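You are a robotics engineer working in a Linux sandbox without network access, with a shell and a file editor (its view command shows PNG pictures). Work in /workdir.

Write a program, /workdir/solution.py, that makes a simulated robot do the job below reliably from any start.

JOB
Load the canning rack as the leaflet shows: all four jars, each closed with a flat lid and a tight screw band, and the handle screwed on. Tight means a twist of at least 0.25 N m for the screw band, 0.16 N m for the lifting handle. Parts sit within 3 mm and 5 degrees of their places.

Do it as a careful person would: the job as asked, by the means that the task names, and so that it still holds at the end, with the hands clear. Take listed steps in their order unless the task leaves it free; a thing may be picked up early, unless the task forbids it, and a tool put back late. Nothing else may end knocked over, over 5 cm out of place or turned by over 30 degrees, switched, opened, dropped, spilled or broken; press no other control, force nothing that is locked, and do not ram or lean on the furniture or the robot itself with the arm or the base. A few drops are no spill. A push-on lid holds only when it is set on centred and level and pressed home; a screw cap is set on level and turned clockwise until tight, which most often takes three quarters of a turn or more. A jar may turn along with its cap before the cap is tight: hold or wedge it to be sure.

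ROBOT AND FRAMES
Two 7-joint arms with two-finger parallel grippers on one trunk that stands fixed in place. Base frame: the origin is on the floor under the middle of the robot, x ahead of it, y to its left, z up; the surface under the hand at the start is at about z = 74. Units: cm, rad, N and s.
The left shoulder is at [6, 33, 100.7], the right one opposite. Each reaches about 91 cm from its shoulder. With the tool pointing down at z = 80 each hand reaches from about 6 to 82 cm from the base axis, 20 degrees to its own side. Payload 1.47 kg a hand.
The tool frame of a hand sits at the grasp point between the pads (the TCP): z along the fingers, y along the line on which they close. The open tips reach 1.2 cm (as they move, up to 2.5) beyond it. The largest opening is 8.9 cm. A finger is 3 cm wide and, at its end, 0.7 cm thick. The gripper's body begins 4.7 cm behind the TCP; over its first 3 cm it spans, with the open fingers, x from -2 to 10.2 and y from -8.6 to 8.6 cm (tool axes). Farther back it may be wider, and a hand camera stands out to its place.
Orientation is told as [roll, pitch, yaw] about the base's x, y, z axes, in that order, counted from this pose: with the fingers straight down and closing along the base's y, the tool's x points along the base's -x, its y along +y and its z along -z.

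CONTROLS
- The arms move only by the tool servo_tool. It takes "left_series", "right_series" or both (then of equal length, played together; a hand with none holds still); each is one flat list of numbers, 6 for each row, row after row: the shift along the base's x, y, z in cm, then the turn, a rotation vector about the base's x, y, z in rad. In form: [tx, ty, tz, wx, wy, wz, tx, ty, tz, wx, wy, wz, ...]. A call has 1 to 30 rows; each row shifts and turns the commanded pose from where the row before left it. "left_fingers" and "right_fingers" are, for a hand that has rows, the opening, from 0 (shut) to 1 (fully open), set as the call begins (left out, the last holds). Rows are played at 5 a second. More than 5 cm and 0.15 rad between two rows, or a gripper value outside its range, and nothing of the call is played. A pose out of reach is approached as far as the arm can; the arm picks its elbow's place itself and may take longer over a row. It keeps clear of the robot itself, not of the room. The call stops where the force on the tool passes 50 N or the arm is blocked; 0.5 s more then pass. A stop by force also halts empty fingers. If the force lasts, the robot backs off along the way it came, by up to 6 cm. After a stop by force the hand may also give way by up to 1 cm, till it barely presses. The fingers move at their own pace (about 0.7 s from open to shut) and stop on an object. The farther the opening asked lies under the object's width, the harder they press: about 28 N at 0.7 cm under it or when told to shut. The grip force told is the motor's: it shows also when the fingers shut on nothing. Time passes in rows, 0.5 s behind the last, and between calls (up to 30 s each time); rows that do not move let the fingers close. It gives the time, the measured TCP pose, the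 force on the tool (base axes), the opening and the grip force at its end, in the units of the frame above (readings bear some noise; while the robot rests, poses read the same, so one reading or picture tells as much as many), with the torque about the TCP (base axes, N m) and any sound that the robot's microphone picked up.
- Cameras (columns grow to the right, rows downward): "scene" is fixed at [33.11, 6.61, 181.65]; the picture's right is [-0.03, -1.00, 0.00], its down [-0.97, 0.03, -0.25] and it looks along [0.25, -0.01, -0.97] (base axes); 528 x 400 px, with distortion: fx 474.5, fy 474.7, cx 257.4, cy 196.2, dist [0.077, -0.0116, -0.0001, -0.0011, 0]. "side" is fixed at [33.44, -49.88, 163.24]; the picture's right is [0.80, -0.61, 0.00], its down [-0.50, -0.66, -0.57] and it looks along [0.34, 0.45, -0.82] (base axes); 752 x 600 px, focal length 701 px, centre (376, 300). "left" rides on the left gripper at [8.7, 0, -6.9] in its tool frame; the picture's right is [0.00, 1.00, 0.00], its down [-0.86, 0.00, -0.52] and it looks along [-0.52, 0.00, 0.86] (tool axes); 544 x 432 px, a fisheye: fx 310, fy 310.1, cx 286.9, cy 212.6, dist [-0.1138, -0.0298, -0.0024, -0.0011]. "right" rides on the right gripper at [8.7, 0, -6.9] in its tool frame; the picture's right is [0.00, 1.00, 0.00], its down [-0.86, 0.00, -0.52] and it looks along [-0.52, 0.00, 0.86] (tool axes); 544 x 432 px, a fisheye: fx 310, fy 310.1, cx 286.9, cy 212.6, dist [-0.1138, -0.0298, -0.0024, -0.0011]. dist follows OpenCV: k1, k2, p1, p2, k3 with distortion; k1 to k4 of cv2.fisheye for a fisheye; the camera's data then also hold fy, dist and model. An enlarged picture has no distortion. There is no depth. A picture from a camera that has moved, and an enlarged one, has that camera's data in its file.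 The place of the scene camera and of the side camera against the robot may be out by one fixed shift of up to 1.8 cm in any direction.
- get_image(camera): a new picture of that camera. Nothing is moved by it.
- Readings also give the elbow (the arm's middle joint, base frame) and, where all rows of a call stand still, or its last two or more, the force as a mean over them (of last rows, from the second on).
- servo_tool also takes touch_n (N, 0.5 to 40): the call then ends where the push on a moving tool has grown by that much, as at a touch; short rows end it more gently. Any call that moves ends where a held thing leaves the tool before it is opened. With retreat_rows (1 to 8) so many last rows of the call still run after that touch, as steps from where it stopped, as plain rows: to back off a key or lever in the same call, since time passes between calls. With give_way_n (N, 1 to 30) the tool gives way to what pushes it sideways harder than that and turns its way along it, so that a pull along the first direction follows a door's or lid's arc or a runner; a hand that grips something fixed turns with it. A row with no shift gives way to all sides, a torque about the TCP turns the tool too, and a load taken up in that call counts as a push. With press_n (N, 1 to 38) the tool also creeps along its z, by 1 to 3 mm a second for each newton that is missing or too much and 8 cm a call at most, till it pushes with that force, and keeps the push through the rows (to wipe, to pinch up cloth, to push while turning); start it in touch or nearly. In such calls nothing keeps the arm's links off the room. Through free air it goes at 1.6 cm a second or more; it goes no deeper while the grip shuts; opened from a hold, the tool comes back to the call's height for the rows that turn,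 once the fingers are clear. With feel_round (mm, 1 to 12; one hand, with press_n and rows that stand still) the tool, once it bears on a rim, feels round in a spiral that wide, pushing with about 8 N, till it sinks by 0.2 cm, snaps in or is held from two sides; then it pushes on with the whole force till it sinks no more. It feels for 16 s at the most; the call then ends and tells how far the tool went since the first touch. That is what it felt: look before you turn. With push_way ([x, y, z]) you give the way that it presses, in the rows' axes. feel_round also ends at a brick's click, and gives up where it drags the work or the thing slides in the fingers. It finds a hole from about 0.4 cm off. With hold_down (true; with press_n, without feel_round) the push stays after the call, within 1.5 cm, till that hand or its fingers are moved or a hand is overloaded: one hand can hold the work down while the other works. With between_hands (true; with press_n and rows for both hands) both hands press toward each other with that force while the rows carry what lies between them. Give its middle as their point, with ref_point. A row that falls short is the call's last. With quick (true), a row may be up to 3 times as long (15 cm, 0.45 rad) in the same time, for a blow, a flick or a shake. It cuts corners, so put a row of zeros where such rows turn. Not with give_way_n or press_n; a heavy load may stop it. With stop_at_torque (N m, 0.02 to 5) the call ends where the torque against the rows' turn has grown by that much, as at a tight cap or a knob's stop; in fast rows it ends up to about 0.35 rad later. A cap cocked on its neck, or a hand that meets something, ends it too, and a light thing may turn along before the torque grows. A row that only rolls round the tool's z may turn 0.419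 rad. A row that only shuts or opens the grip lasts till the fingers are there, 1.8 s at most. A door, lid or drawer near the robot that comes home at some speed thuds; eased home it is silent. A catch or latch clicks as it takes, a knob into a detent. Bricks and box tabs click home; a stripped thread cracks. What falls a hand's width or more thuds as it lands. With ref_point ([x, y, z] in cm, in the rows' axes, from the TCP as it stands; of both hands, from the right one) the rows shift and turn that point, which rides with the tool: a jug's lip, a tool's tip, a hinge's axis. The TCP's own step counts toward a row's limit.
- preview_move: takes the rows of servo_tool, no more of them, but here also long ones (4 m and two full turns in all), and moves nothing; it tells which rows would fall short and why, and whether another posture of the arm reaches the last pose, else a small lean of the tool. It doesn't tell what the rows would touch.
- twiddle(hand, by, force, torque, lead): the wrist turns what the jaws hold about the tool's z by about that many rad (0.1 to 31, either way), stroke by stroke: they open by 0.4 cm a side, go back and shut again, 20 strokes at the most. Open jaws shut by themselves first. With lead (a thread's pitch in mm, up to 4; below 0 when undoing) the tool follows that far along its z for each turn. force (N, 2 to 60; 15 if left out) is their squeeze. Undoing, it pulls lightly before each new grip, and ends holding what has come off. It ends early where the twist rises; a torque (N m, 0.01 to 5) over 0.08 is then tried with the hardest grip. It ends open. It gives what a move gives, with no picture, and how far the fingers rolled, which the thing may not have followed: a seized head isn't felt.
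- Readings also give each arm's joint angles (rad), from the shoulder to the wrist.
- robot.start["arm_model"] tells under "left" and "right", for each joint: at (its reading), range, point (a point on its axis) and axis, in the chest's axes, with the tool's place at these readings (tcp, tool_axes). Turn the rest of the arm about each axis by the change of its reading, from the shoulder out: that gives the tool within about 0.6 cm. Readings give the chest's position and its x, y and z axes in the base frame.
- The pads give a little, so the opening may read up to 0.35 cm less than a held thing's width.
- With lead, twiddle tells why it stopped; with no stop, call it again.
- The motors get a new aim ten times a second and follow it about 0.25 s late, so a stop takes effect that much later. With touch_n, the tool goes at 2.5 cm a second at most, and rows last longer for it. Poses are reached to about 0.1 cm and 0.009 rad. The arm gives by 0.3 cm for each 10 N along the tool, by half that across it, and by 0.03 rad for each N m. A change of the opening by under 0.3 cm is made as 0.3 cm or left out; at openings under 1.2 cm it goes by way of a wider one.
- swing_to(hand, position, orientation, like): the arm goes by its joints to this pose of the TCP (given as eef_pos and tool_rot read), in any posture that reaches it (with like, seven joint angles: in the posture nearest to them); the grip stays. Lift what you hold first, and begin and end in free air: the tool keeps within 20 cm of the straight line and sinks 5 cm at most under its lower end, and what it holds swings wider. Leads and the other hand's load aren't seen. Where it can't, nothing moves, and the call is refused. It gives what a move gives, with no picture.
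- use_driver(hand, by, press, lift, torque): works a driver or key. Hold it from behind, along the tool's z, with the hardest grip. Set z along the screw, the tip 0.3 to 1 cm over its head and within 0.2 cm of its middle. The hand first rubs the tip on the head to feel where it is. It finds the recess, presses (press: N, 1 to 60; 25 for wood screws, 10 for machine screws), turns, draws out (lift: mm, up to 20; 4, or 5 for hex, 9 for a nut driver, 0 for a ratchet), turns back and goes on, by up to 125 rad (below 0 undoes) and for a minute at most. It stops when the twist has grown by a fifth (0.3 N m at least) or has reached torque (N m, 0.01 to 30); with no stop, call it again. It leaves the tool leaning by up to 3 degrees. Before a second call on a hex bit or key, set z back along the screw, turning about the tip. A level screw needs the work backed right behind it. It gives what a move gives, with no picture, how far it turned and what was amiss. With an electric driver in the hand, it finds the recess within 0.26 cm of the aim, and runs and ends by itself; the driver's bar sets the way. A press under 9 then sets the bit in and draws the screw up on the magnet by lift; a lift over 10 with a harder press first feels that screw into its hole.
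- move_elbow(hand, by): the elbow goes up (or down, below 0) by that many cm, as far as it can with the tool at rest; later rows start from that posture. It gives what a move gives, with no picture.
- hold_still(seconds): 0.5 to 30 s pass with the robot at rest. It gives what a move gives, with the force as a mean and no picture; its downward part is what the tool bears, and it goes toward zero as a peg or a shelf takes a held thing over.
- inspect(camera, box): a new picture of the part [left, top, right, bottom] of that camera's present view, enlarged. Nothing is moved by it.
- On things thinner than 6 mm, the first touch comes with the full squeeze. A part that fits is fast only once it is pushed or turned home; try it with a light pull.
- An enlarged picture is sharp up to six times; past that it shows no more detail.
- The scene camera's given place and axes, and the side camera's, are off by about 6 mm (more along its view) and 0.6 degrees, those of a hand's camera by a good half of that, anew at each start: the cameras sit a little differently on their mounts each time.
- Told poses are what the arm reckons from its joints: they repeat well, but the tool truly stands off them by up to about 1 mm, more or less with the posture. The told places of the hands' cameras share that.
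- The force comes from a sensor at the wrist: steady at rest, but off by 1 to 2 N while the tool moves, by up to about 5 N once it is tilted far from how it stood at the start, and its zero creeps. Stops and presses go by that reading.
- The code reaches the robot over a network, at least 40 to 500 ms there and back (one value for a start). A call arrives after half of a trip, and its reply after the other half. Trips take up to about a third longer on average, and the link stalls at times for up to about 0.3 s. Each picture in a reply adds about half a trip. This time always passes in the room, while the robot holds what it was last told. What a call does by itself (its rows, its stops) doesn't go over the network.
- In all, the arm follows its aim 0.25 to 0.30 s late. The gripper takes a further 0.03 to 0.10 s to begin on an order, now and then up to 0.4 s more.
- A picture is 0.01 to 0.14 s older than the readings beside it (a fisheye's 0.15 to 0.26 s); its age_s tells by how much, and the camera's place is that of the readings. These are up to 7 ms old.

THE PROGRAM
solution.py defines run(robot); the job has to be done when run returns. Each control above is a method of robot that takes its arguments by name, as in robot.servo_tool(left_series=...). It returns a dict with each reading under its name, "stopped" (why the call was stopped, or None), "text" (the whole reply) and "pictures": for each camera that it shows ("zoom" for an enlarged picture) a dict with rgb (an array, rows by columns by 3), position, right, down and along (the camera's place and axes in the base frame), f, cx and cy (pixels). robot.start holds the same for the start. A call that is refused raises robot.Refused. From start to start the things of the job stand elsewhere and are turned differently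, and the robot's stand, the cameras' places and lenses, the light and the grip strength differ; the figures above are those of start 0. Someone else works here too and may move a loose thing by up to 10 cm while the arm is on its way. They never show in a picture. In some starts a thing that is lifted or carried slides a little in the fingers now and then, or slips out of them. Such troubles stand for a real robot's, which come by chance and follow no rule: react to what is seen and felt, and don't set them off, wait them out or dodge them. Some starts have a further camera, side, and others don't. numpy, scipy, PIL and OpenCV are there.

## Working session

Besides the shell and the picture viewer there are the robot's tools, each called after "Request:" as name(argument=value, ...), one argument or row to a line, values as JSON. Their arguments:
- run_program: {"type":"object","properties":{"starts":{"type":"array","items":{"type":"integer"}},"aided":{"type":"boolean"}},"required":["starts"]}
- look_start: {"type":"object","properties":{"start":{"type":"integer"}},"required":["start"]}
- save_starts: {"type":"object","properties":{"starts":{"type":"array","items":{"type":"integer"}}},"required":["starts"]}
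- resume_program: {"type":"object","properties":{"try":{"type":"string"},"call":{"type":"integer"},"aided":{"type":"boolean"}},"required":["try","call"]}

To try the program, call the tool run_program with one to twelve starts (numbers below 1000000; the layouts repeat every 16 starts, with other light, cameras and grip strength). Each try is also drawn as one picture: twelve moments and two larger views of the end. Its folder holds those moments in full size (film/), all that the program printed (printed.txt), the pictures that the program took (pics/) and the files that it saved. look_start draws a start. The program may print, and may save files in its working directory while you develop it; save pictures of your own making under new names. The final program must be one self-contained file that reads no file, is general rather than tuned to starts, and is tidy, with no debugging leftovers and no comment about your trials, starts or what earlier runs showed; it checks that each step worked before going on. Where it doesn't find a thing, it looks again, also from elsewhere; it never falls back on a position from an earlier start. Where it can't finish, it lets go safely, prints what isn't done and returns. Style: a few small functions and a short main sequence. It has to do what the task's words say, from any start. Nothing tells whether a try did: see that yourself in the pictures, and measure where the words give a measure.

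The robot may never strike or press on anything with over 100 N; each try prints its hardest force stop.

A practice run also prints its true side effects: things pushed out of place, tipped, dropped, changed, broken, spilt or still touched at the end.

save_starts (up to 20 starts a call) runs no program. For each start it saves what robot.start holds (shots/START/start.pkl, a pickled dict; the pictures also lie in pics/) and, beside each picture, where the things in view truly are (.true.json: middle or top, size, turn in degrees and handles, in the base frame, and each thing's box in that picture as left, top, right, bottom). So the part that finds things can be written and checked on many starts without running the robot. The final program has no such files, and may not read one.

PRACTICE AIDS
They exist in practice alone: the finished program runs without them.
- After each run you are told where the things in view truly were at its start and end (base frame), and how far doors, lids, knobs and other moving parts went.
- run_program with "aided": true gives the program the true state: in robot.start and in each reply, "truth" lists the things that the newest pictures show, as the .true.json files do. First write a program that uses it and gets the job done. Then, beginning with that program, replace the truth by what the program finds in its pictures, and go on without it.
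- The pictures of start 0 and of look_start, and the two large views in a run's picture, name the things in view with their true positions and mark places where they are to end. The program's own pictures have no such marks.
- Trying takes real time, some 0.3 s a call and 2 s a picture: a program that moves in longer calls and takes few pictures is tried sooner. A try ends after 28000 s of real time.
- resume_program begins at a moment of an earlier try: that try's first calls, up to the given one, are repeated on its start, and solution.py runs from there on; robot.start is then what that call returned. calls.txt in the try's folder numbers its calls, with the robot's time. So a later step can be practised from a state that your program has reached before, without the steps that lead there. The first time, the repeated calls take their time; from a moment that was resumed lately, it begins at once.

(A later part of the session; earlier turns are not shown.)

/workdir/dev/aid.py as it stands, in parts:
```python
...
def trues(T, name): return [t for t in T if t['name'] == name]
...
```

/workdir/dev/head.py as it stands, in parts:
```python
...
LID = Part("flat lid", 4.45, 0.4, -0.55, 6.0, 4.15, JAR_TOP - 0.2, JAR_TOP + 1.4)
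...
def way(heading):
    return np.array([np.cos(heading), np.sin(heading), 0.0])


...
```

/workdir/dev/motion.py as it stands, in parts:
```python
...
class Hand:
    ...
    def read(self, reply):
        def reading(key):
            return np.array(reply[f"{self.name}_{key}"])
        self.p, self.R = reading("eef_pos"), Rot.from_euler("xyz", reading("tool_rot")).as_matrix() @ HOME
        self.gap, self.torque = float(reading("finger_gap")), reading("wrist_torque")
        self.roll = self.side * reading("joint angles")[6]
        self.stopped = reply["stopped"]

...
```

Request:
run_program(
  starts=[1,4,6,10],
  aided=true,
)

```text
start 1: the program ran to its end; ended at 8 s after 3 calls; force stops 0; side effects: none; picture: runs/021_start1/film.png
truly, at the start (base frame, cm): canning rack middle [71.7, -4.6, 75.4], turned 100.0 degrees; canning jar middle [60.3, 12.9, 77.3], turned -52.0 degrees; flat lid middle [51.5, 3.6, 76.2], turned -95.0 degrees; canning jar middle [72.8, 34.1, 77.3], turned -32.0 degrees; flat lid middle [50.8, -4.4, 76.2], turned -95.0 degrees; canning jar middle [60.9, 25.0, 77.3], turned 80.0 degrees; flat lid middle [50.0, -12.3, 76.2], turned -95.0 degrees; canning jar middle [81.0, 12.5, 77.3], turned 159.0 degrees; flat lid middle [49.3, -20.3, 76.2], turned -95.0 degrees; screw band middle [61.6, -25.6, 74.7], turned 8.0 degrees; screw band middle [60.9, -36.5, 74.7], turned -91.0 degrees; screw band middle [76.2, -25.4, 74.7], turned 98.0 degrees; screw band middle [78.9, -38.1, 74.7], turned -98.0 degrees; lifting handle middle [63.9, -41.7, 75.7], turned 55.0 degrees; lid stand middle [50.4, -8.4, 75.0], turned -95.0 degrees
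truly, at the end (base frame, cm): canning rack middle [71.7, -4.6, 75.4], turned 100.0 degrees; canning jar middle [60.3, 12.9, 77.3], turned -52.0 degrees; flat lid middle [51.5, 3.6, 76.2], turned -95.0 degrees; canning jar middle [72.8, 34.1, 77.3], turned -32.0 degrees; flat lid middle [50.8, -4.4, 76.2], turned -95.0 degrees; canning jar middle [60.9, 25.0, 77.3], turned 80.0 degrees; flat lid middle [50.0, -12.3, 76.2], turned -95.0 degrees; canning jar middle [81.0, 12.5, 77.3], turned 159.0 degrees; flat lid middle [49.3, -20.3, 76.2], turned -95.0 degrees; screw band middle [61.6, -25.6, 74.7], turned 8.0 degrees; screw band middle [60.9, -36.5, 74.7], turned -91.0 degrees; screw band middle [76.2, -25.4, 74.7], turned 98.0 degrees; screw band middle [78.9, -38.1, 74.7], turned -98.0 degrees; lifting handle middle [63.9, -41.7, 75.7], turned 55.0 degrees
FAILED Traceback (most recent call last):
  File "solution.py", line 558, in run
    job.survey()
    ~~~~~~~~~~^^
  File "solution.py", line 549, in survey
    t = trues(T, 'lid stand')[0]; d = 16 * way(np.radians(t['yaw'])); s.stand = t['centre'] + d, t['centre'] - d
        ~~~~~~~~~~~~~~~~~~~~~^^^
IndexError: list index out of range

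start 4: the program ran to its end; ended at 8 s after 3 calls; force stops 0; side effects: none; picture: runs/021_start4/film.png
truly, at the start (base frame, cm): canning rack middle [73.3, -14.2, 75.4], turned -92.0 degrees; canning jar middle [73.2, 2.3, 77.3], turned 119.0 degrees; flat lid middle [51.7, 5.3, 76.2], turned -108.0 degrees; canning jar middle [61.5, 30.6, 77.3], turned 140.0 degrees; flat lid middle [49.2, -2.3, 76.2], turned -108.0 degrees; canning jar middle [63.5, 11.5, 77.3], turned 137.0 degrees; flat lid middle [46.7, -9.9, 76.2], turned -108.0 degrees; canning jar middle [46.0, 15.9, 77.3], turned 52.0 degrees; flat lid middle [44.2, -17.5, 76.2], turned -108.0 degrees; screw band middle [58.4, -46.5, 74.7], turned 15.0 degrees; screw band middle [64.1, -31.8, 74.7], turned -16.0 degrees; screw band middle [74.0, -29.9, 74.7], turned -85.0 degrees; screw band middle [89.7, -40.0, 74.7], turned 28.0 degrees; lifting handle middle [46.7, -35.9, 75.7], turned -46.0 degrees; lid stand middle [48.0, -6.1, 75.0], turned -108.0 degrees
truly, at the end (base frame, cm): canning rack middle [73.3, -14.2, 75.4], turned -92.0 degrees; canning jar middle [73.2, 2.3, 77.3], turned 119.0 degrees; flat lid middle [51.7, 5.3, 76.2], turned -108.0 degrees; canning jar middle [61.5, 30.6, 77.3], turned 140.0 degrees; flat lid middle [49.2, -2.3, 76.2], turned -108.0 degrees; canning jar middle [63.5, 11.5, 77.3], turned 137.0 degrees; flat lid middle [46.7, -9.9, 76.2], turned -108.0 degrees; canning jar middle [46.0, 15.9, 77.3], turned 52.0 degrees; flat lid middle [44.2, -17.5, 76.2], turned -108.0 degrees; screw band middle [58.4, -46.5, 74.7], turned 15.0 degrees; screw band middle [64.1, -31.8, 74.7], turned -16.0 degrees; screw band middle [74.0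, -29.9, 74.7], turned -85.0 degrees; screw band middle [89.7, -40.0, 74.7], turned 28.0 degrees; lifting handle middle [46.7, -35.9, 75.7], turned -46.0 degrees
FAILED Traceback (most recent call last):
  File "solution.py", line 558, in run
    job.survey()
    ~~~~~~~~~~^^
  File "solution.py", line 549, in survey
    t = trues(T, 'lid stand')[0]; d = 16 * way(np.radians(t['yaw'])); s.stand = t['centre'] + d, t['centre'] - d
        ~~~~~~~~~~~~~~~~~~~~~^^^
IndexError: list index out of range

start 6: the program ran to its end; ended at 7 s after 3 calls; force stops 0; side effects: none; picture: runs/021_start6/film.png
truly, at the start (base frame, cm): canning rack middle [68.7, 4.6, 75.4], turned 12.0 degrees; canning jar middle [44.0, 3.6, 77.3], turned 152.0 degrees; flat lid middle [52.0, 12.0, 76.2], turned -90.0 degrees; canning jar middle [69.6, 28.2, 77.3], turned -75.0 degrees; flat lid middle [52.0, 4.0, 76.2], turned -90.0 degrees; canning jar middle [84.3, 28.5, 77.3], turned 62.0 degrees; flat lid middle [52.0, -4.0, 76.2], turned -90.0 degrees; canning jar middle [59.9, 25.1, 77.3], turned -123.0 degrees; flat lid middle [52.0, -12.0, 76.2], turned -90.0 degrees; screw band middle [69.9, -23.5, 74.7], turned 162.0 degrees; screw band middle [61.6, -39.7, 74.7], turned -120.0 degrees; screw band middle [68.8, -12.1, 74.7], turned -89.0 degrees; screw band middle [85.3, -34.2, 74.7], turned 178.0 degrees; lifting handle middle [79.8, -41.6, 75.7], turned -9.0 degrees; lid stand middle [52.0, 0.0, 75.0], turned -90.0 degrees
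truly, at the end (base frame, cm): canning rack middle [68.7, 4.6, 75.4], turned 12.0 degrees; canning jar middle [44.0, 3.6, 77.3], turned 152.0 degrees; flat lid middle [52.0, 12.0, 76.2], turned -90.0 degrees; canning jar middle [69.6, 28.2, 77.3], turned -75.0 degrees; flat lid middle [52.0, 4.0, 76.2], turned -90.0 degrees; canning jar middle [84.3, 28.5, 77.3], turned 62.0 degrees; flat lid middle [52.0, -4.0, 76.2], turned -90.0 degrees; canning jar middle [59.9, 25.1, 77.3], turned -123.0 degrees; flat lid middle [52.0, -12.0, 76.2], turned -90.0 degrees; screw band middle [69.9, -23.5, 74.7], turned 162.0 degrees; screw band middle [61.6, -39.7, 74.7], turned -120.0 degrees; screw band middle [68.8, -12.1, 74.7], turned -89.0 degrees; screw band middle [85.3, -34.2, 74.7], turned 178.0 degrees; lifting handle middle [79.8, -41.6, 75.7], turned -9.0 degrees
FAILED Traceback (most recent call last):
  File "solution.py", line 558, in run
    job.survey()
    ~~~~~~~~~~^^
  File "solution.py", line 549, in survey
    t = trues(T, 'lid stand')[0]; d = 16 * way(np.radians(t['yaw'])); s.stand = t['centre'] + d, t['centre'] - d
        ~~~~~~~~~~~~~~~~~~~~~^^^
IndexError: list index out of range

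start 10: the program ran to its end; ended at 8 s after 3 calls; force stops 0; side effects: none; picture: runs/021_start10/film.png
truly, at the start (base frame, cm): canning rack middle [69.5, 13.6, 75.4], turned 157.0 degrees; canning jar middle [42.9, 20.3, 77.3], turned 97.0 degrees; flat lid middle [51.6, 21.7, 76.2], turned -91.0 degrees; canning jar middle [74.3, 32.1, 77.3], turned 110.0 degrees; flat lid middle [51.4, 13.7, 76.2], turned -91.0 degrees; canning jar middle [60.4, 32.0, 77.3], turned 83.0 degrees; flat lid middle [51.3, 5.7, 76.2], turned -91.0 degrees; canning jar middle [82.9, 37.9, 77.3], turned 20.0 degrees; flat lid middle [51.1, -2.2, 76.2], turned -91.0 degrees; screw band middle [81.8, -32.5, 74.7], turned 28.0 degrees; screw band middle [52.9, -13.1, 74.7], turned -4.0 degrees; screw band middle [68.9, -37.2, 74.7], turned 100.0 degrees; screw band middle [56.8, -33.8, 74.7], turned -83.0 degrees; lifting handle middle [67.8, -17.9, 75.7], turned 59.0 degrees; lid stand middle [51.4, 9.7, 75.0], turned -91.0 degrees
truly, at the end (base frame, cm): canning rack middle [69.5, 13.6, 75.4], turned 157.0 degrees; canning jar middle [42.9, 20.3, 77.3], turned 97.0 degrees; flat lid middle [51.6, 21.7, 76.2], turned -91.0 degrees; canning jar middle [74.3, 32.1, 77.3], turned 110.0 degrees; flat lid middle [51.4, 13.7, 76.2], turned -91.0 degrees; canning jar middle [60.4, 32.0, 77.3], turned 83.0 degrees; flat lid middle [51.3, 5.7, 76.2], turned -91.0 degrees; canning jar middle [82.9, 37.9, 77.3], turned 20.0 degrees; flat lid middle [51.1, -2.2, 76.2], turned -91.0 degrees; screw band middle [81.8, -32.5, 74.7], turned 28.0 degrees; screw band middle [52.9, -13.1, 74.7], turned -4.0 degrees; screw band middle [68.9, -37.2, 74.7], turned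 100.0 degrees; screw band middle [56.8, -33.8, 74.7], turned -83.0 degrees; lifting handle middle [67.8, -17.9, 75.7], turned 59.0 degrees
FAILED Traceback (most recent call last):
  File "solution.py", line 558, in run
    job.survey()
    ~~~~~~~~~~^^
  File "solution.py", line 549, in survey
    t = trues(T, 'lid stand')[0]; d = 16 * way(np.radians(t['yaw'])); s.stand = t['centre'] + d, t['centre'] - d
        ~~~~~~~~~~~~~~~~~~~~~^^^
IndexError: list index out of range
```

```bash
cd /workdir; ls runs | tail -4
```

```text
021_start1
021_start10
021_start4
021_start6
```

```bash
cd /workdir && python3 - <<'E'
s=open('dev/truthjob.py').read()
s=s.replace("t = trues(T, 'lid stand')[0]; d = 16 * way(np.radians(t['yaw'])); s.stand = t['centre'] + d, t['centre'] - d","a, b = min(s.loose[LID], key=lambda p: p[1]), max(s.loose[LID], key=lambda p: p[1]); s.stand = a + (a - b) / 6, b + (b - a) / 6")
open('dev/truthjob.py','w').write(s)
E
cat dev/head.py dev/motion.py dev/aid.py dev/truthjob.py > solution.py
```

```text
(no output)
```

Request:
run_program(
  starts=[1,4,6,10],
  aided=true,
)

```text
start 1: the program ran to its end; ended at 1051 s after 513 calls; force stops 0; side effects: none; picture: runs/022_start1/film.png
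truly, at the start (base frame, cm): canning rack middle [71.7, -4.6, 75.4], turned 100.0 degrees; canning jar middle [60.3, 12.9, 77.3], turned -52.0 degrees; flat lid middle [51.5, 3.6, 76.2], turned -95.0 degrees; canning jar middle [72.8, 34.1, 77.3], turned -32.0 degrees; flat lid middle [50.8, -4.4, 76.2], turned -95.0 degrees; canning jar middle [60.9, 25.0, 77.3], turned 80.0 degrees; flat lid middle [50.0, -12.3, 76.2], turned -95.0 degrees; canning jar middle [81.0, 12.5, 77.3], turned 159.0 degrees; flat lid middle [49.3, -20.3, 76.2], turned -95.0 degrees; screw band middle [61.6, -25.6, 74.7], turned 8.0 degrees; screw band middle [60.9, -36.5, 74.7], turned -91.0 degrees; screw band middle [76.2, -25.4, 74.7], turned 98.0 degrees; screw band middle [78.9, -38.1, 74.7], turned -98.0 degrees; lifting handle middle [63.9, -41.7, 75.7], turned 55.0 degrees; lid stand middle [50.4, -8.4, 75.0], turned -95.0 degrees
truly, at the end (base frame, cm): canning rack middle [73.4, -4.5, 75.4], turned 93.0 degrees; canning jar middle [68.9, -9.5, 78.2], turned 34.0 degrees; flat lid middle [68.5, -0.1, 81.5], turned 56.0 degrees; canning jar middle [77.9, 0.4, 78.2], turned -173.0 degrees; flat lid middle [68.8, -9.5, 81.5], turned -1.0 degrees; canning jar middle [68.5, -0.1, 78.2], turned -139.0 degrees; flat lid middle [78.2, -9.1, 81.5], turned 118.0 degrees; canning jar middle [78.3, -9.1, 78.2], turned 7.0 degrees; flat lid middle [77.8, 0.5, 81.5], turned 177.0 degrees; screw band middle [68.9, -9.5, 81.2], turned 27.0 degrees; screw band middle [68.5, -0.1, 81.2], turned 9.0 degrees; screw band middle [78.3, -9.1, 81.2], turned -127.0 degrees; screw band middle [77.9, 0.4, 81.2], turned 81.0 degrees; lifting handle middle [73.4, -4.5, 81.6], turned -149.0 degrees
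0.3 ] [ 0.9  -1.9   2.96]
213 wedge [-0.03  0.01  0.11  0.3   0.14  0.27  0.35  0.33] [ 0.94 -1.82  2.91]
215 screw band [ 76.2 -25.4  74. ] [77.23 -8.56 81.  ] ['right']
224 high -0.0300967093771618
227 result [ 0.1 -0.1  0. ]
233 stroke 1.0 1.991007168105496 [-0.03  0.1   0.06] False
240 stroke 1.0 1.9945627622547724 [0.02 0.   0.04] False
247 stroke 1.0 1.998745300068049 [-0.01  0.06  0.07] False
254 stroke 1.0 1.9989202272708442 [-0.15  0.16  0.07] False
261 stroke 1.0 1.9929856786630724 [-0.04  0.19  0.08] False
276 wedge [0.07 0.08 0.14 0.24 0.21 0.33 0.17 0.03] [ 1.07 -2.41  3.23]
278 screw band [ 60.9 -36.5  74. ] [66.47 -1.24 81.  ] ['right']
287 high 0.010004399982619816
290 result [0. 0. 0.]
296 stroke 1.4 2.79177383996034 [-0.04  0.1   0.07] False
303 stroke 1.4 2.7921449265672464 [-0.01  0.06  0.04] False
310 stroke 1.4 2.7972898440863503 [-0.04  0.09  0.12] False
317 stroke 1.4 2.7898826101818246 [-0.03  0.15  0.08] False
329 wedge [0.07 0.09 0.22 0.26 0.42] [-0.79  2.05  2.83]
331 screw band [ 78.9 -38.1  74. ] [76.72  0.09 81.  ] ['right']
340 high -0.02079779910869206
343 result [0.1 0.  0. ]
351 stroke 0.8 1.5923218527804166 [0.04 0.05 0.04] False
358 stroke 0.8 1.6003084507595273 [0.01 0.04 0.07] False
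365 stroke 0.8 1.594209728991507 [-0.07  0.01  0.02] False
372 stroke 0.8 1.5943423176092117 [-0.06  0.02  0.05] False
379 stroke 0.8 1.5952542242105507 [-0.05  0.15  0.06] False
386 stroke 0.8 1.5890743632789026 [0.   0.07 0.05] False
401 wedge [0.23 0.3  0.27 0.18 0.31 0.35 0.3  0.15] [1.11 1.85 2.9 ]
406 handle (array([ 66.85, -37.48,  75.7 ]), array([ 60.09, -47.15,  75.7 ])) 0 right
419 stood [ 66.1  -38.3   74.05] [ 66. -38.  74.]
419 lifting handle [ 66.1  -38.3   74.05] [72.6  -5.   75.35] ['right']
428 high -0.05884626709618601
431 result [ 0.1  0.  -0. ]
437 stroke 1.2 2.3957987272332906 [0.17 0.13 0.03] False
444 stroke 1.2 2.396372169281723 [0.09 0.15 0.03] False
451 stroke 1.2 2.3922406939158316 [0.2  0.15 0.06] False
458 stroke 1.2 2.3938619980076883 [0.23 0.14 0.06] False
465 stroke 1.2 2.386166970938627 [0.19 0.1  0.05] False
472 stroke 1.2 2.397599751049363 [0.16 0.18 0.05] False
479 stroke 1.2 2.3962900593058523 [-0.02  0.21  0.08] False
486 stroke 1.2 2.3911453736018697 [0.15 0.15 0.05] False
493 stroke 1.2 2.3915733682756164 [-0.06  0.16  0.  ] False
500 stroke 1.2 2.3941713111869607 [-0.15  0.29  0.08] False
507 stroke 1.2 0.930509790712115 [ 0.03 -0.06 -0.2 ] True
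508 twist 0.21000000000000002
509 twist 0.28
DONE 513

start 4: the program ran to its end; ended at 938 s after 457 calls; force stops 0; side effects: none; picture: runs/022_start4/film.png
truly, at the start (base frame, cm): canning rack middle [73.3, -14.2, 75.4], turned -92.0 degrees; canning jar middle [73.2, 2.3, 77.3], turned 119.0 degrees; flat lid middle [51.7, 5.3, 76.2], turned -108.0 degrees; canning jar middle [61.5, 30.6, 77.3], turned 140.0 degrees; flat lid middle [49.2, -2.3, 76.2], turned -108.0 degrees; canning jar middle [63.5, 11.5, 77.3], turned 137.0 degrees; flat lid middle [46.7, -9.9, 76.2], turned -108.0 degrees; canning jar middle [46.0, 15.9, 77.3], turned 52.0 degrees; flat lid middle [44.2, -17.5, 76.2], turned -108.0 degrees; screw band middle [58.4, -46.5, 74.7], turned 15.0 degrees; screw band middle [64.1, -31.8, 74.7], turned -16.0 degrees; screw band middle [74.0, -29.9, 74.7], turned -85.0 degrees; screw band middle [89.7, -40.0, 74.7], turned 28.0 degrees; lifting handle middle [46.7, -35.9, 75.7], turned -46.0 degrees; lid stand middle [48.0, -6.1, 75.0], turned -108.0 degrees
truly, at the end (base frame, cm): canning rack middle [72.7, -14.0, 75.4], turned -103.0 degrees; canning jar middle [76.3, -19.6, 78.2], turned -17.0 degrees; flat lid middle [69.2, -8.5, 81.5], turned 5.0 degrees; canning jar middle [69.2, -8.4, 78.2], turned -118.0 degrees; flat lid middle [78.4, -10.5, 81.5], turned 101.0 degrees; canning jar middle [67.1, -17.5, 78.2], turned -88.0 degrees; flat lid middle [76.3, -19.6, 81.5], turned 112.0 degrees; canning jar middle [78.3, -10.5, 78.2], turned -113.0 degrees; flat lid middle [67.1, -17.6, 81.5], turned 43.0 degrees; screw band middle [69.2, -8.4, 81.2], turned 85.0 degrees; screw band middle [67.1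, -17.5, 81.2], turned 59.0 degrees; screw band middle [76.3, -19.6, 81.2], turned 65.0 degrees; screw band middle [78.3, -10.5, 81.2], turned -178.0 degrees; lifting handle middle [72.7, -14.0, 81.6], turned -161.0 degrees
2 2.3983156673533776 [-0.08  0.17  0.05] False
148 stroke 1.2 2.394443756311155 [-0.05  0.15  0.04] False
155 stroke 1.2 2.3994362921510755 [0.01 0.02 0.06] False
162 stroke 1.2 2.3934176722574994 [-0.05  0.1   0.08] False
177 wedge [0.05 0.01 0.08 0.23 0.22 0.14 0.21 0.39] [ 0.74 -2.29  3.01]
179 screw band [ 64.1 -31.8  74. ] [ 68.61 -18.67  81.  ] ['right']
188 high 0.029999999999986926
191 result [0.1 0.  0. ]
197 stroke 1.4 2.7976816499355617 [-0.13 -0.03  0.05] False
204 stroke 1.4 2.7974658933841776 [ 0.06 -0.05  0.05] False
211 stroke 1.4 2.7892061586414174 [0.01 0.16 0.1 ] False
218 stroke 1.4 2.7969498258023635 [-0.08 -0.04  0.07] False
229 wedge [0.13 0.18 0.3  0.41] [ 0.62 -1.96  3.07]
231 screw band [ 89.7 -40.   74. ] [78.54 -9.9  81.  ] ['right']
240 high 0.010111147603993231
243 result [0. 0. 0.]
249 stroke 1.0 1.994029054096485 [-0.05  0.05  0.04] False
256 stroke 1.0 1.9947484183505257 [-0.14  0.07  0.01] False
263 stroke 1.0 1.995057973631871 [0.   0.17 0.04] False
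270 stroke 1.0 1.9956177006076659 [-0.12  0.01  0.03] False
277 stroke 1.0 1.9982013914742947 [0.   0.08 0.09] False
287 wedge [0.19 0.35 0.37] [-0.36  1.87  3.05]
289 screw band [ 58.4 -46.5  74. ] [69.3  -9.26 81.  ] ['right']
298 high 0.030369938374221306
301 result [0.1 0.  0. ]
307 stroke 1.4 2.7953343149504923 [-0.12  0.09  0.  ] False
314 stroke 1.4 2.7921874693394466 [-0.03 -0.02  0.03] False
321 stroke 1.4 2.7924669510846907 [-0.03  0.25  0.07] False
328 stroke 1.4 2.796812319657689 [ 0.19 -0.02  0.01] False
343 wedge [ 0.09  0.21  0.27  0.27  0.17  0.02 -0.02  0.02] [-0.58  2.06  2.96]
359 wedge [0.19 0.08 0.27 0.36 0.29 0.36 0.35 0.19] [-0.72  2.48  2.98]
364 handle (array([ 50.28, -39.6 ,  75.7 ]), array([ 42.08, -31.12,  75.7 ])) 0 right
377 stood [ 58.1  -40.1   74.05] [ 58. -40.  74.]
377 lifting handle [ 58.1  -40.1   74.05] [ 73.4  -14.1   75.35] ['right']
386 high -5.42369771636686e-05
389 result [ 0.  -0.1 -0. ]
395 stroke 1.4 2.7913206553454577 [ 0.13  0.06 -0.06] False
402 stroke 1.4 2.796622895033374 [0.13 0.08 0.  ] False
409 stroke 1.4 2.7968917177886348 [ 0.16 -0.02  0.06] False
416 stroke 1.4 2.793317515920838 [0.17 0.06 0.  ] False
423 stroke 1.4 2.800888552850442 [0.19 0.14 0.01] False
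430 stroke 1.4 2.7908847221576294 [0.16 0.04 0.  ] False
437 stroke 1.4 2.794193905272718 [ 0.21  0.05 -0.03] False
444 stroke 1.4 2.790496692402982 [0.17 0.05 0.01] False
451 stroke 1.4 2.59306618355614 [-0.04  0.11 -0.26] True
452 twist 0.22
453 twist 0.27
DONE 457

start 6: the program ran to its end; ended at 945 s after 482 calls; force stops 0; side effects: none; picture: runs/022_start6/film.png
truly, at the start (base frame, cm): canning rack middle [68.7, 4.6, 75.4], turned 12.0 degrees; canning jar middle [44.0, 3.6, 77.3], turned 152.0 degrees; flat lid middle [52.0, 12.0, 76.2], turned -90.0 degrees; canning jar middle [69.6, 28.2, 77.3], turned -75.0 degrees; flat lid middle [52.0, 4.0, 76.2], turned -90.0 degrees; canning jar middle [84.3, 28.5, 77.3], turned 62.0 degrees; flat lid middle [52.0, -4.0, 76.2], turned -90.0 degrees; canning jar middle [59.9, 25.1, 77.3], turned -123.0 degrees; flat lid middle [52.0, -12.0, 76.2], turned -90.0 degrees; screw band middle [69.9, -23.5, 74.7], turned 162.0 degrees; screw band middle [61.6, -39.7, 74.7], turned -120.0 degrees; screw band middle [68.8, -12.1, 74.7], turned -89.0 degrees; screw band middle [85.3, -34.2, 74.7], turned 178.0 degrees; lifting handle middle [79.8, -41.6, 75.7], turned -9.0 degrees; lid stand middle [52.0, 0.0, 75.0], turned -90.0 degrees
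truly, at the end (base frame, cm): canning rack middle [69.0, 5.0, 75.4], turned 0.0 degrees; canning jar middle [64.4, 0.2, 78.2], turned -74.0 degrees; flat lid middle [73.6, 9.7, 81.5], turned 65.0 degrees; canning jar middle [73.8, 0.3, 78.2], turned 122.0 degrees; flat lid middle [73.8, 0.3, 81.5], turned 136.0 degrees; canning jar middle [64.3, 9.6, 78.2], turned 174.0 degrees; flat lid middle [64.4, 0.1, 81.5], turned 53.0 degrees; canning jar middle [73.6, 9.7, 78.2], turned 15.0 degrees; flat lid middle [64.3, 9.7, 81.5], turned 61.0 degrees; screw band middle [64.4, 0.2, 81.2], turned -122.0 degrees; screw band middle [64.3, 9.6, 81.2], turned -34.0 degrees; screw band middle [73.8, 0.3, 81.2], turned 39.0 degrees; screw band middle [73.6, 9.7, 81.2], turned -93.0 degrees; lifting handle middle [69.0, 5.0, 81.6], turned -121.0 degrees
01] False
161 stroke 1.0 1.9977484157977863 [-0.05  0.1   0.  ] False
168 stroke 1.0 1.9906961264620784 [-0.12  0.08 -0.02] False
175 stroke 1.0 1.9930298644221245 [-0.03  0.11  0.01] False
188 wedge [0.21 0.24 0.33 0.37 0.35 0.37] [-0.8  -2.43  3.03]
190 screw band [ 69.9 -23.5  74. ] [65.13 -0.89 81.  ] ['left', 'right']
201 high -0.04062490556802345
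204 result [0.1 0.  0. ]
210 stroke 1.4 2.801026329620272 [-0.13  0.16  0.01] False
217 stroke 1.4 2.78923654726739 [ 0.06  0.01 -0.01] False
224 stroke 1.4 2.796252718750176 [-0.12  0.01  0.02] False
231 stroke 1.4 2.7922154181062178 [ 0.07 -0.04  0.04] False
242 wedge [0.07 0.19 0.35 0.5 ] [ 1.27 -1.64  3.04]
244 screw band [ 85.3 -34.2  74. ] [73.32  9.69 81.  ] ['right']
253 high -0.020212769356390936
256 result [0.1 0.  0. ]
264 stroke 1.4 2.797880176961731 [-0.02 -0.03  0.05] False
271 stroke 1.4 2.794058980580605 [ 0.01  0.09 -0.04] False
278 stroke 1.4 2.7937508713946886 [-0.05  0.01  0.03] False
285 stroke 1.4 2.7968572454997154 [-0.08  0.03  0.03] False
300 wedge [0.11 0.11 0.02 0.1  0.2  0.36 0.33 0.25] [0.87 2.09 2.97]
302 screw band [ 61.6 -39.7  74. ] [64.21  8.72 81.  ] ['right']
313 high -0.030048377568192564
316 result [0.  0.1 0. ]
324 stroke 1.4 2.8021868493443423 [0.04 0.03 0.04] False
331 stroke 1.4 2.7952370703597187 [-0.04 -0.06  0.06] False
338 stroke 1.4 2.797916769113453 [-0.07  0.05  0.06] False
345 stroke 1.4 2.793309023306017 [0.05 0.13 0.07] False
360 wedge [0.12 0.21 0.27 0.32 0.27 0.32 0.13 0.01] [0.92 2.06 3.  ]
372 wedge [0.03 0.07 0.13 0.4 ] [0.88 1.95 2.92]
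377 handle (array([ 84.89, -42.41,  75.7 ]), array([ 73.23, -40.56,  75.7 ])) 2 right
387 handle (array([ 61.61, -39.63,  75.7 ]), array([ 49.95, -37.78,  75.7 ])) 0 right
400 stood [ 62.3  -14.1   74.05] [ 62. -14.  74.]
400 lifting handle [ 62.3  -14.1   74.05] [69.    5.   75.35] ['left', 'right']
411 high -0.01965041020432068
414 result [-0.1  0.  -0. ]
420 stroke 1.4 2.7900205630245396 [-0.12  0.09  0.06] False
427 stroke 1.4 2.791324535344907 [-0.07  0.05  0.04] False
434 stroke 1.4 2.8021303165056497 [-0.02  0.09  0.03] False
441 stroke 1.4 2.786880736772108 [ 0.04 -0.13  0.  ] False
448 stroke 1.4 2.791320068772534 [-0.05  0.06  0.03] False
455 stroke 1.4 2.7971324214321482 [-0.21  0.1   0.03] False
462 stroke 1.4 2.794883170614377 [-0.06  0.06 -0.05] False
469 stroke 1.4 2.7938690015731473 [-0.01  0.11  0.03] False
476 stroke 1.4 2.735117389184635 [ 0.03  0.07 -0.17] True
477 twist 0.25
478 twist 0.27
DONE 482

start 10: the program ran to its end; ended at 1046 s after 465 calls; force stops 0; side effects: none; picture: runs/022_start10/film.png
truly, at the start (base frame, cm): canning rack middle [69.5, 13.6, 75.4], turned 157.0 degrees; canning jar middle [42.9, 20.3, 77.3], turned 97.0 degrees; flat lid middle [51.6, 21.7, 76.2], turned -91.0 degrees; canning jar middle [74.3, 32.1, 77.3], turned 110.0 degrees; flat lid middle [51.4, 13.7, 76.2], turned -91.0 degrees; canning jar middle [60.4, 32.0, 77.3], turned 83.0 degrees; flat lid middle [51.3, 5.7, 76.2], turned -91.0 degrees; canning jar middle [82.9, 37.9, 77.3], turned 20.0 degrees; flat lid middle [51.1, -2.2, 76.2], turned -91.0 degrees; screw band middle [81.8, -32.5, 74.7], turned 28.0 degrees; screw band middle [52.9, -13.1, 74.7], turned -4.0 degrees; screw band middle [68.9, -37.2, 74.7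], turned 100.0 degrees; screw band middle [56.8, -33.8, 74.7], turned -83.0 degrees; lifting handle middle [67.8, -17.9, 75.7], turned 59.0 degrees; lid stand middle [51.4, 9.7, 75.0], turned -91.0 degrees
truly, at the end (base frame, cm): canning rack middle [70.1, 13.2, 75.4], turned 150.0 degrees; canning jar middle [68.4, 19.6, 78.2], turned -104.0 degrees; flat lid middle [76.5, 14.8, 81.5], turned 163.0 degrees; canning jar middle [71.9, 6.9, 78.2], turned -108.0 degrees; flat lid middle [63.7, 11.5, 81.5], turned 92.0 degrees; canning jar middle [63.7, 11.5, 78.2], turned -129.0 degrees; flat lid middle [71.8, 6.8, 81.5], turned 95.0 degrees; canning jar middle [76.5, 14.8, 78.2], turned -103.0 degrees; flat lid middle [68.3, 19.6, 81.5], turned 81.0 degrees; screw band middle [76.5, 14.8, 81.2], turned -136.0 degrees; screw band middle [71.9, 6.9, 81.2], turned 85.0 degrees; screw band middle [68.4, 19.6, 81.2], turned -159.0 degrees; screw band middle [63.7, 11.5, 81.2], turned 32.0 degrees; lifting handle middle [70.1, 13.2, 81.6], turned -158.0 degrees
836787859348 [0.06 0.13 0.  ] False
171 wedge [0.28 0.29 0.29 0.29 0.21 0.23 0.29 0.34] [-0.58 -2.38  2.93]
173 screw band [ 56.8 -33.8  74. ] [63.43 11.15 81.  ] ['left', 'right']
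184 high 0.09026303173556016
187 result [-0.1 -0.1  0. ]
195 stroke 1.4 2.793501318991696 [-0.03  0.16 -0.02] False
202 stroke 1.4 2.788322530183273 [ 0.09  0.08 -0.07] False
209 stroke 1.4 2.7924848240989175 [0.1  0.07 0.03] False
216 stroke 1.4 2.795135287462063 [ 0.09  0.05 -0.02] False
227 wedge [0.11 0.17 0.32 0.42] [-0.52 -1.92  3.09]
229 screw band [ 81.8 -32.5  74. ] [76.5  15.01 81.  ] ['right']
240 high -0.035561660141226525
243 result [0.1 0.  0. ]
251 stroke 1.2 2.3968768723772995 [ 0.09  0.06 -0.03] False
258 stroke 1.2 2.3961626327762753 [ 0.14  0.02 -0.05] False
265 stroke 1.2 2.3964735339452017 [ 0.05  0.17 -0.03] False
272 stroke 1.2 2.3944938720296074 [ 0.03 -0.08 -0.02] False
282 wedge [0.12 0.3  0.41] [0.68 2.23 3.16]
284 screw band [ 68.9 -37.2  74. ] [68.39 19.5  81.  ] ['right']
295 high -0.059809951113621196
298 result [0.1 0.  0. ]
306 stroke 1.4 2.7891853516921317 [ 0.07  0.07 -0.04] False
313 stroke 1.4 2.797270472517673 [ 0.12  0.1  -0.03] False
320 stroke 1.4 2.7944308166399847 [ 0.17 -0.11  0.  ] False
327 stroke 1.4 2.8010031435990204 [ 0.14  0.06 -0.02] False
342 wedge [0.2  0.12 0.07 0.07 0.25 0.37 0.32 0.22] [0.6  2.09 2.95]
347 handle (array([ 70.45, -13.49,  75.7 ]), array([ 64.37, -23.6 ,  75.7 ])) 1 right
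357 handle (array([ 59.59, -16.77,  75.7 ]), array([ 53.52, -26.88,  75.7 ])) 0 right
370 stood [ 60.2  -16.1   74.05] [ 60. -16.  74.]
370 lifting handle [ 60.2  -16.1   74.05] [70.2  13.2  75.35] ['left', 'right']
381 high 0.00017515413566115967
384 result [ 0.  0. -0.]
390 stroke 1.4 2.7906287412768584 [ 0.07 -0.1  -0.04] False
397 stroke 1.4 2.800038176837707 [ 0.01  0.22 -0.05] False
404 stroke 1.4 2.7917561161962046 [ 0.19 -0.07 -0.06] False
411 stroke 1.4 2.79892720266276 [-0.02  0.02 -0.04] False
418 stroke 1.4 2.7924625747308887 [ 0.09  0.13 -0.05] False
425 stroke 1.4 2.7889287488042322 [ 0.06  0.16 -0.05] False
432 stroke 1.4 2.794201143403898 [ 0.12 -0.09 -0.07] False
439 stroke 1.4 2.7971785446211266 [ 0.27  0.03 -0.1 ] False
446 stroke 1.4 2.4982477719951115 [ 0.16  0.04 -0.29] True
447 twist 0.08
448 twist 0.09999999999999999
449 twist 0.15999999999999998
450 twist 0.16999999999999998
451 twist 0.19
452 twist 0.22000000000000003
453 twist 0.06
460 stroke 1.4 0.01699607352738257 [-0.01  0.01 -0.23] True
461 twist 0.3
DONE 465
```

```bash
cd /workdir; ls runs | tail -4
```

```text
022_start1
022_start10
022_start4
022_start6
```

```bash
cd /workdir; ls; ls dev runs; cat dev/head.py
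```

```text
dev
pics
runs
shots
solution.py
start0
v
dev:
aid.py
base.py
cam.py
e1.py
e10.py
e11.py
e2.py
e3.py
e4.py
e5.py
e6.py
e7.py
e8.py
e9.py
fk.py
head.py
m1.py
mont.py
motion.py
r1.py
r2.py
r3.py
r4.py
r5.py
truthjob.py

runs:
002_start0
003_start0
004_start0
005_start0
006_start0
007_start0
008_start0
009_start0
010_start0
011_start0
012_start0
013_start0
014_start0
015_start0
016_start0
017_start0
018_start0
019_start0
020_start0
021_start1
021_start10
021_start4
021_start6
022_start1
022_start10
022_start4
022_start6
"""Load the canning rack: four jars, four flat lids, four screw bands, then the lifting handle."""
from collections import namedtuple

import cv2
import numpy as np
from scipy.ndimage import map_coordinates, maximum_filter
from scipy.optimize import least_squares
from scipy.spatial.transform import Rotation as Rot

TABLE = 74.0
PLATE = TABLE + 0.9            # top of the rack's plate
JAR_TOP = PLATE + 6.6          # mouth of a jar that stands in its cup
TRAVEL = TABLE + 13.5          # height at which an empty hand clears the jars
LEAN = 0.45                    # the fingers lean outward: more reach, and the camera looks down
CAMERA = np.array([8.7, 0.0, -6.9])
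HOME = np.diag([-1.0, 1.0, -1.0])
UP = np.array([0.0, 0.0, 1.0])
STILL = [0.0] * 6

# bite: height of the fingertips over the part's underside; wide, shut: finger openings;
# rest: height of its underside on the rack before it is screwed; over: the same just before it is lowered
Part = namedtuple("Part", "name width height bite wide shut rest over")
JAR = Part("canning jar", 5.55, 6.6, 2.9, 7.4, 0.0, PLATE, PLATE + 2.8)
LID = Part("flat lid", 4.45, 0.4, -0.55, 6.0, 4.15, JAR_TOP - 0.2, JAR_TOP + 1.4)
BAND = Part("screw band", 5.3, 1.4, 0.2, 6.8, 0.0, JAR_TOP - 0.5, JAR_TOP + 1.6)
HANDLE = Part("lifting handle", 2.95, 13.3, 10.4, 4.8, 0.0, PLATE + 0.45, PLATE + 2.6)


class Trouble(Exception):
    """A step did not work."""


# ---------------------------------------------------------------- geometry

def turn(axis, angle):
    return Rot.from_rotvec(np.asarray(axis, float) * angle).as_matrix()


def way(heading):
    return np.array([np.cos(heading), np.sin(heading), 0.0])


def bearing(v):
    return np.arctan2(v[1], v[0])


def apart(a, b):
    return np.hypot(a[0] - b[0], a[1] - b[1])


def at(p, z):
    return np.array([p[0], p[1], z], float)


def line_distance(p, a, b):
    """Distance on the table from the point(s) p to the stretch from a to b."""
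    p, a, b = (np.asarray(v)[..., :2] for v in (p, a, b))
    share = np.clip((p - a) @ (b - a) / max((b - a) @ (b - a), 1e-9), 0, 1)
    return np.linalg.norm(p - a - share[..., None] * (b - a), axis=-1)


def attitude(heading, lean):
    """Tool axes with the camera toward the heading and the fingers leaning that way."""
    return turn(UP, heading) @ turn([0, 1, 0], -lean) @ np.diag([1.0, -1.0, -1.0])


def grasp_pose(part, base, heading, lean=LEAN):
    """Tool pose that puts the low corners of the fingertips beside an upright part."""
    tip = np.interp(part.width, [3, 4.5, 5.4, 7], [2.45, 2.33, 2.2, 1.85])
    ahead = 1.5 * np.cos(lean) - tip * np.sin(lean) - 0.4
    z = max(base[2] + part.bite, TABLE + 0.15) + tip * np.cos(lean) + 1.5 * np.sin(lean)
    return at(base, z) + ahead * way(heading), attitude(heading, lean)


def view_pose(point, z, heading, lean=LEAN):
    """Tool pose at height z with the camera straight above the point."""
    R = attitude(heading, lean)
    return at(point - R @ CAMERA, z), R
```

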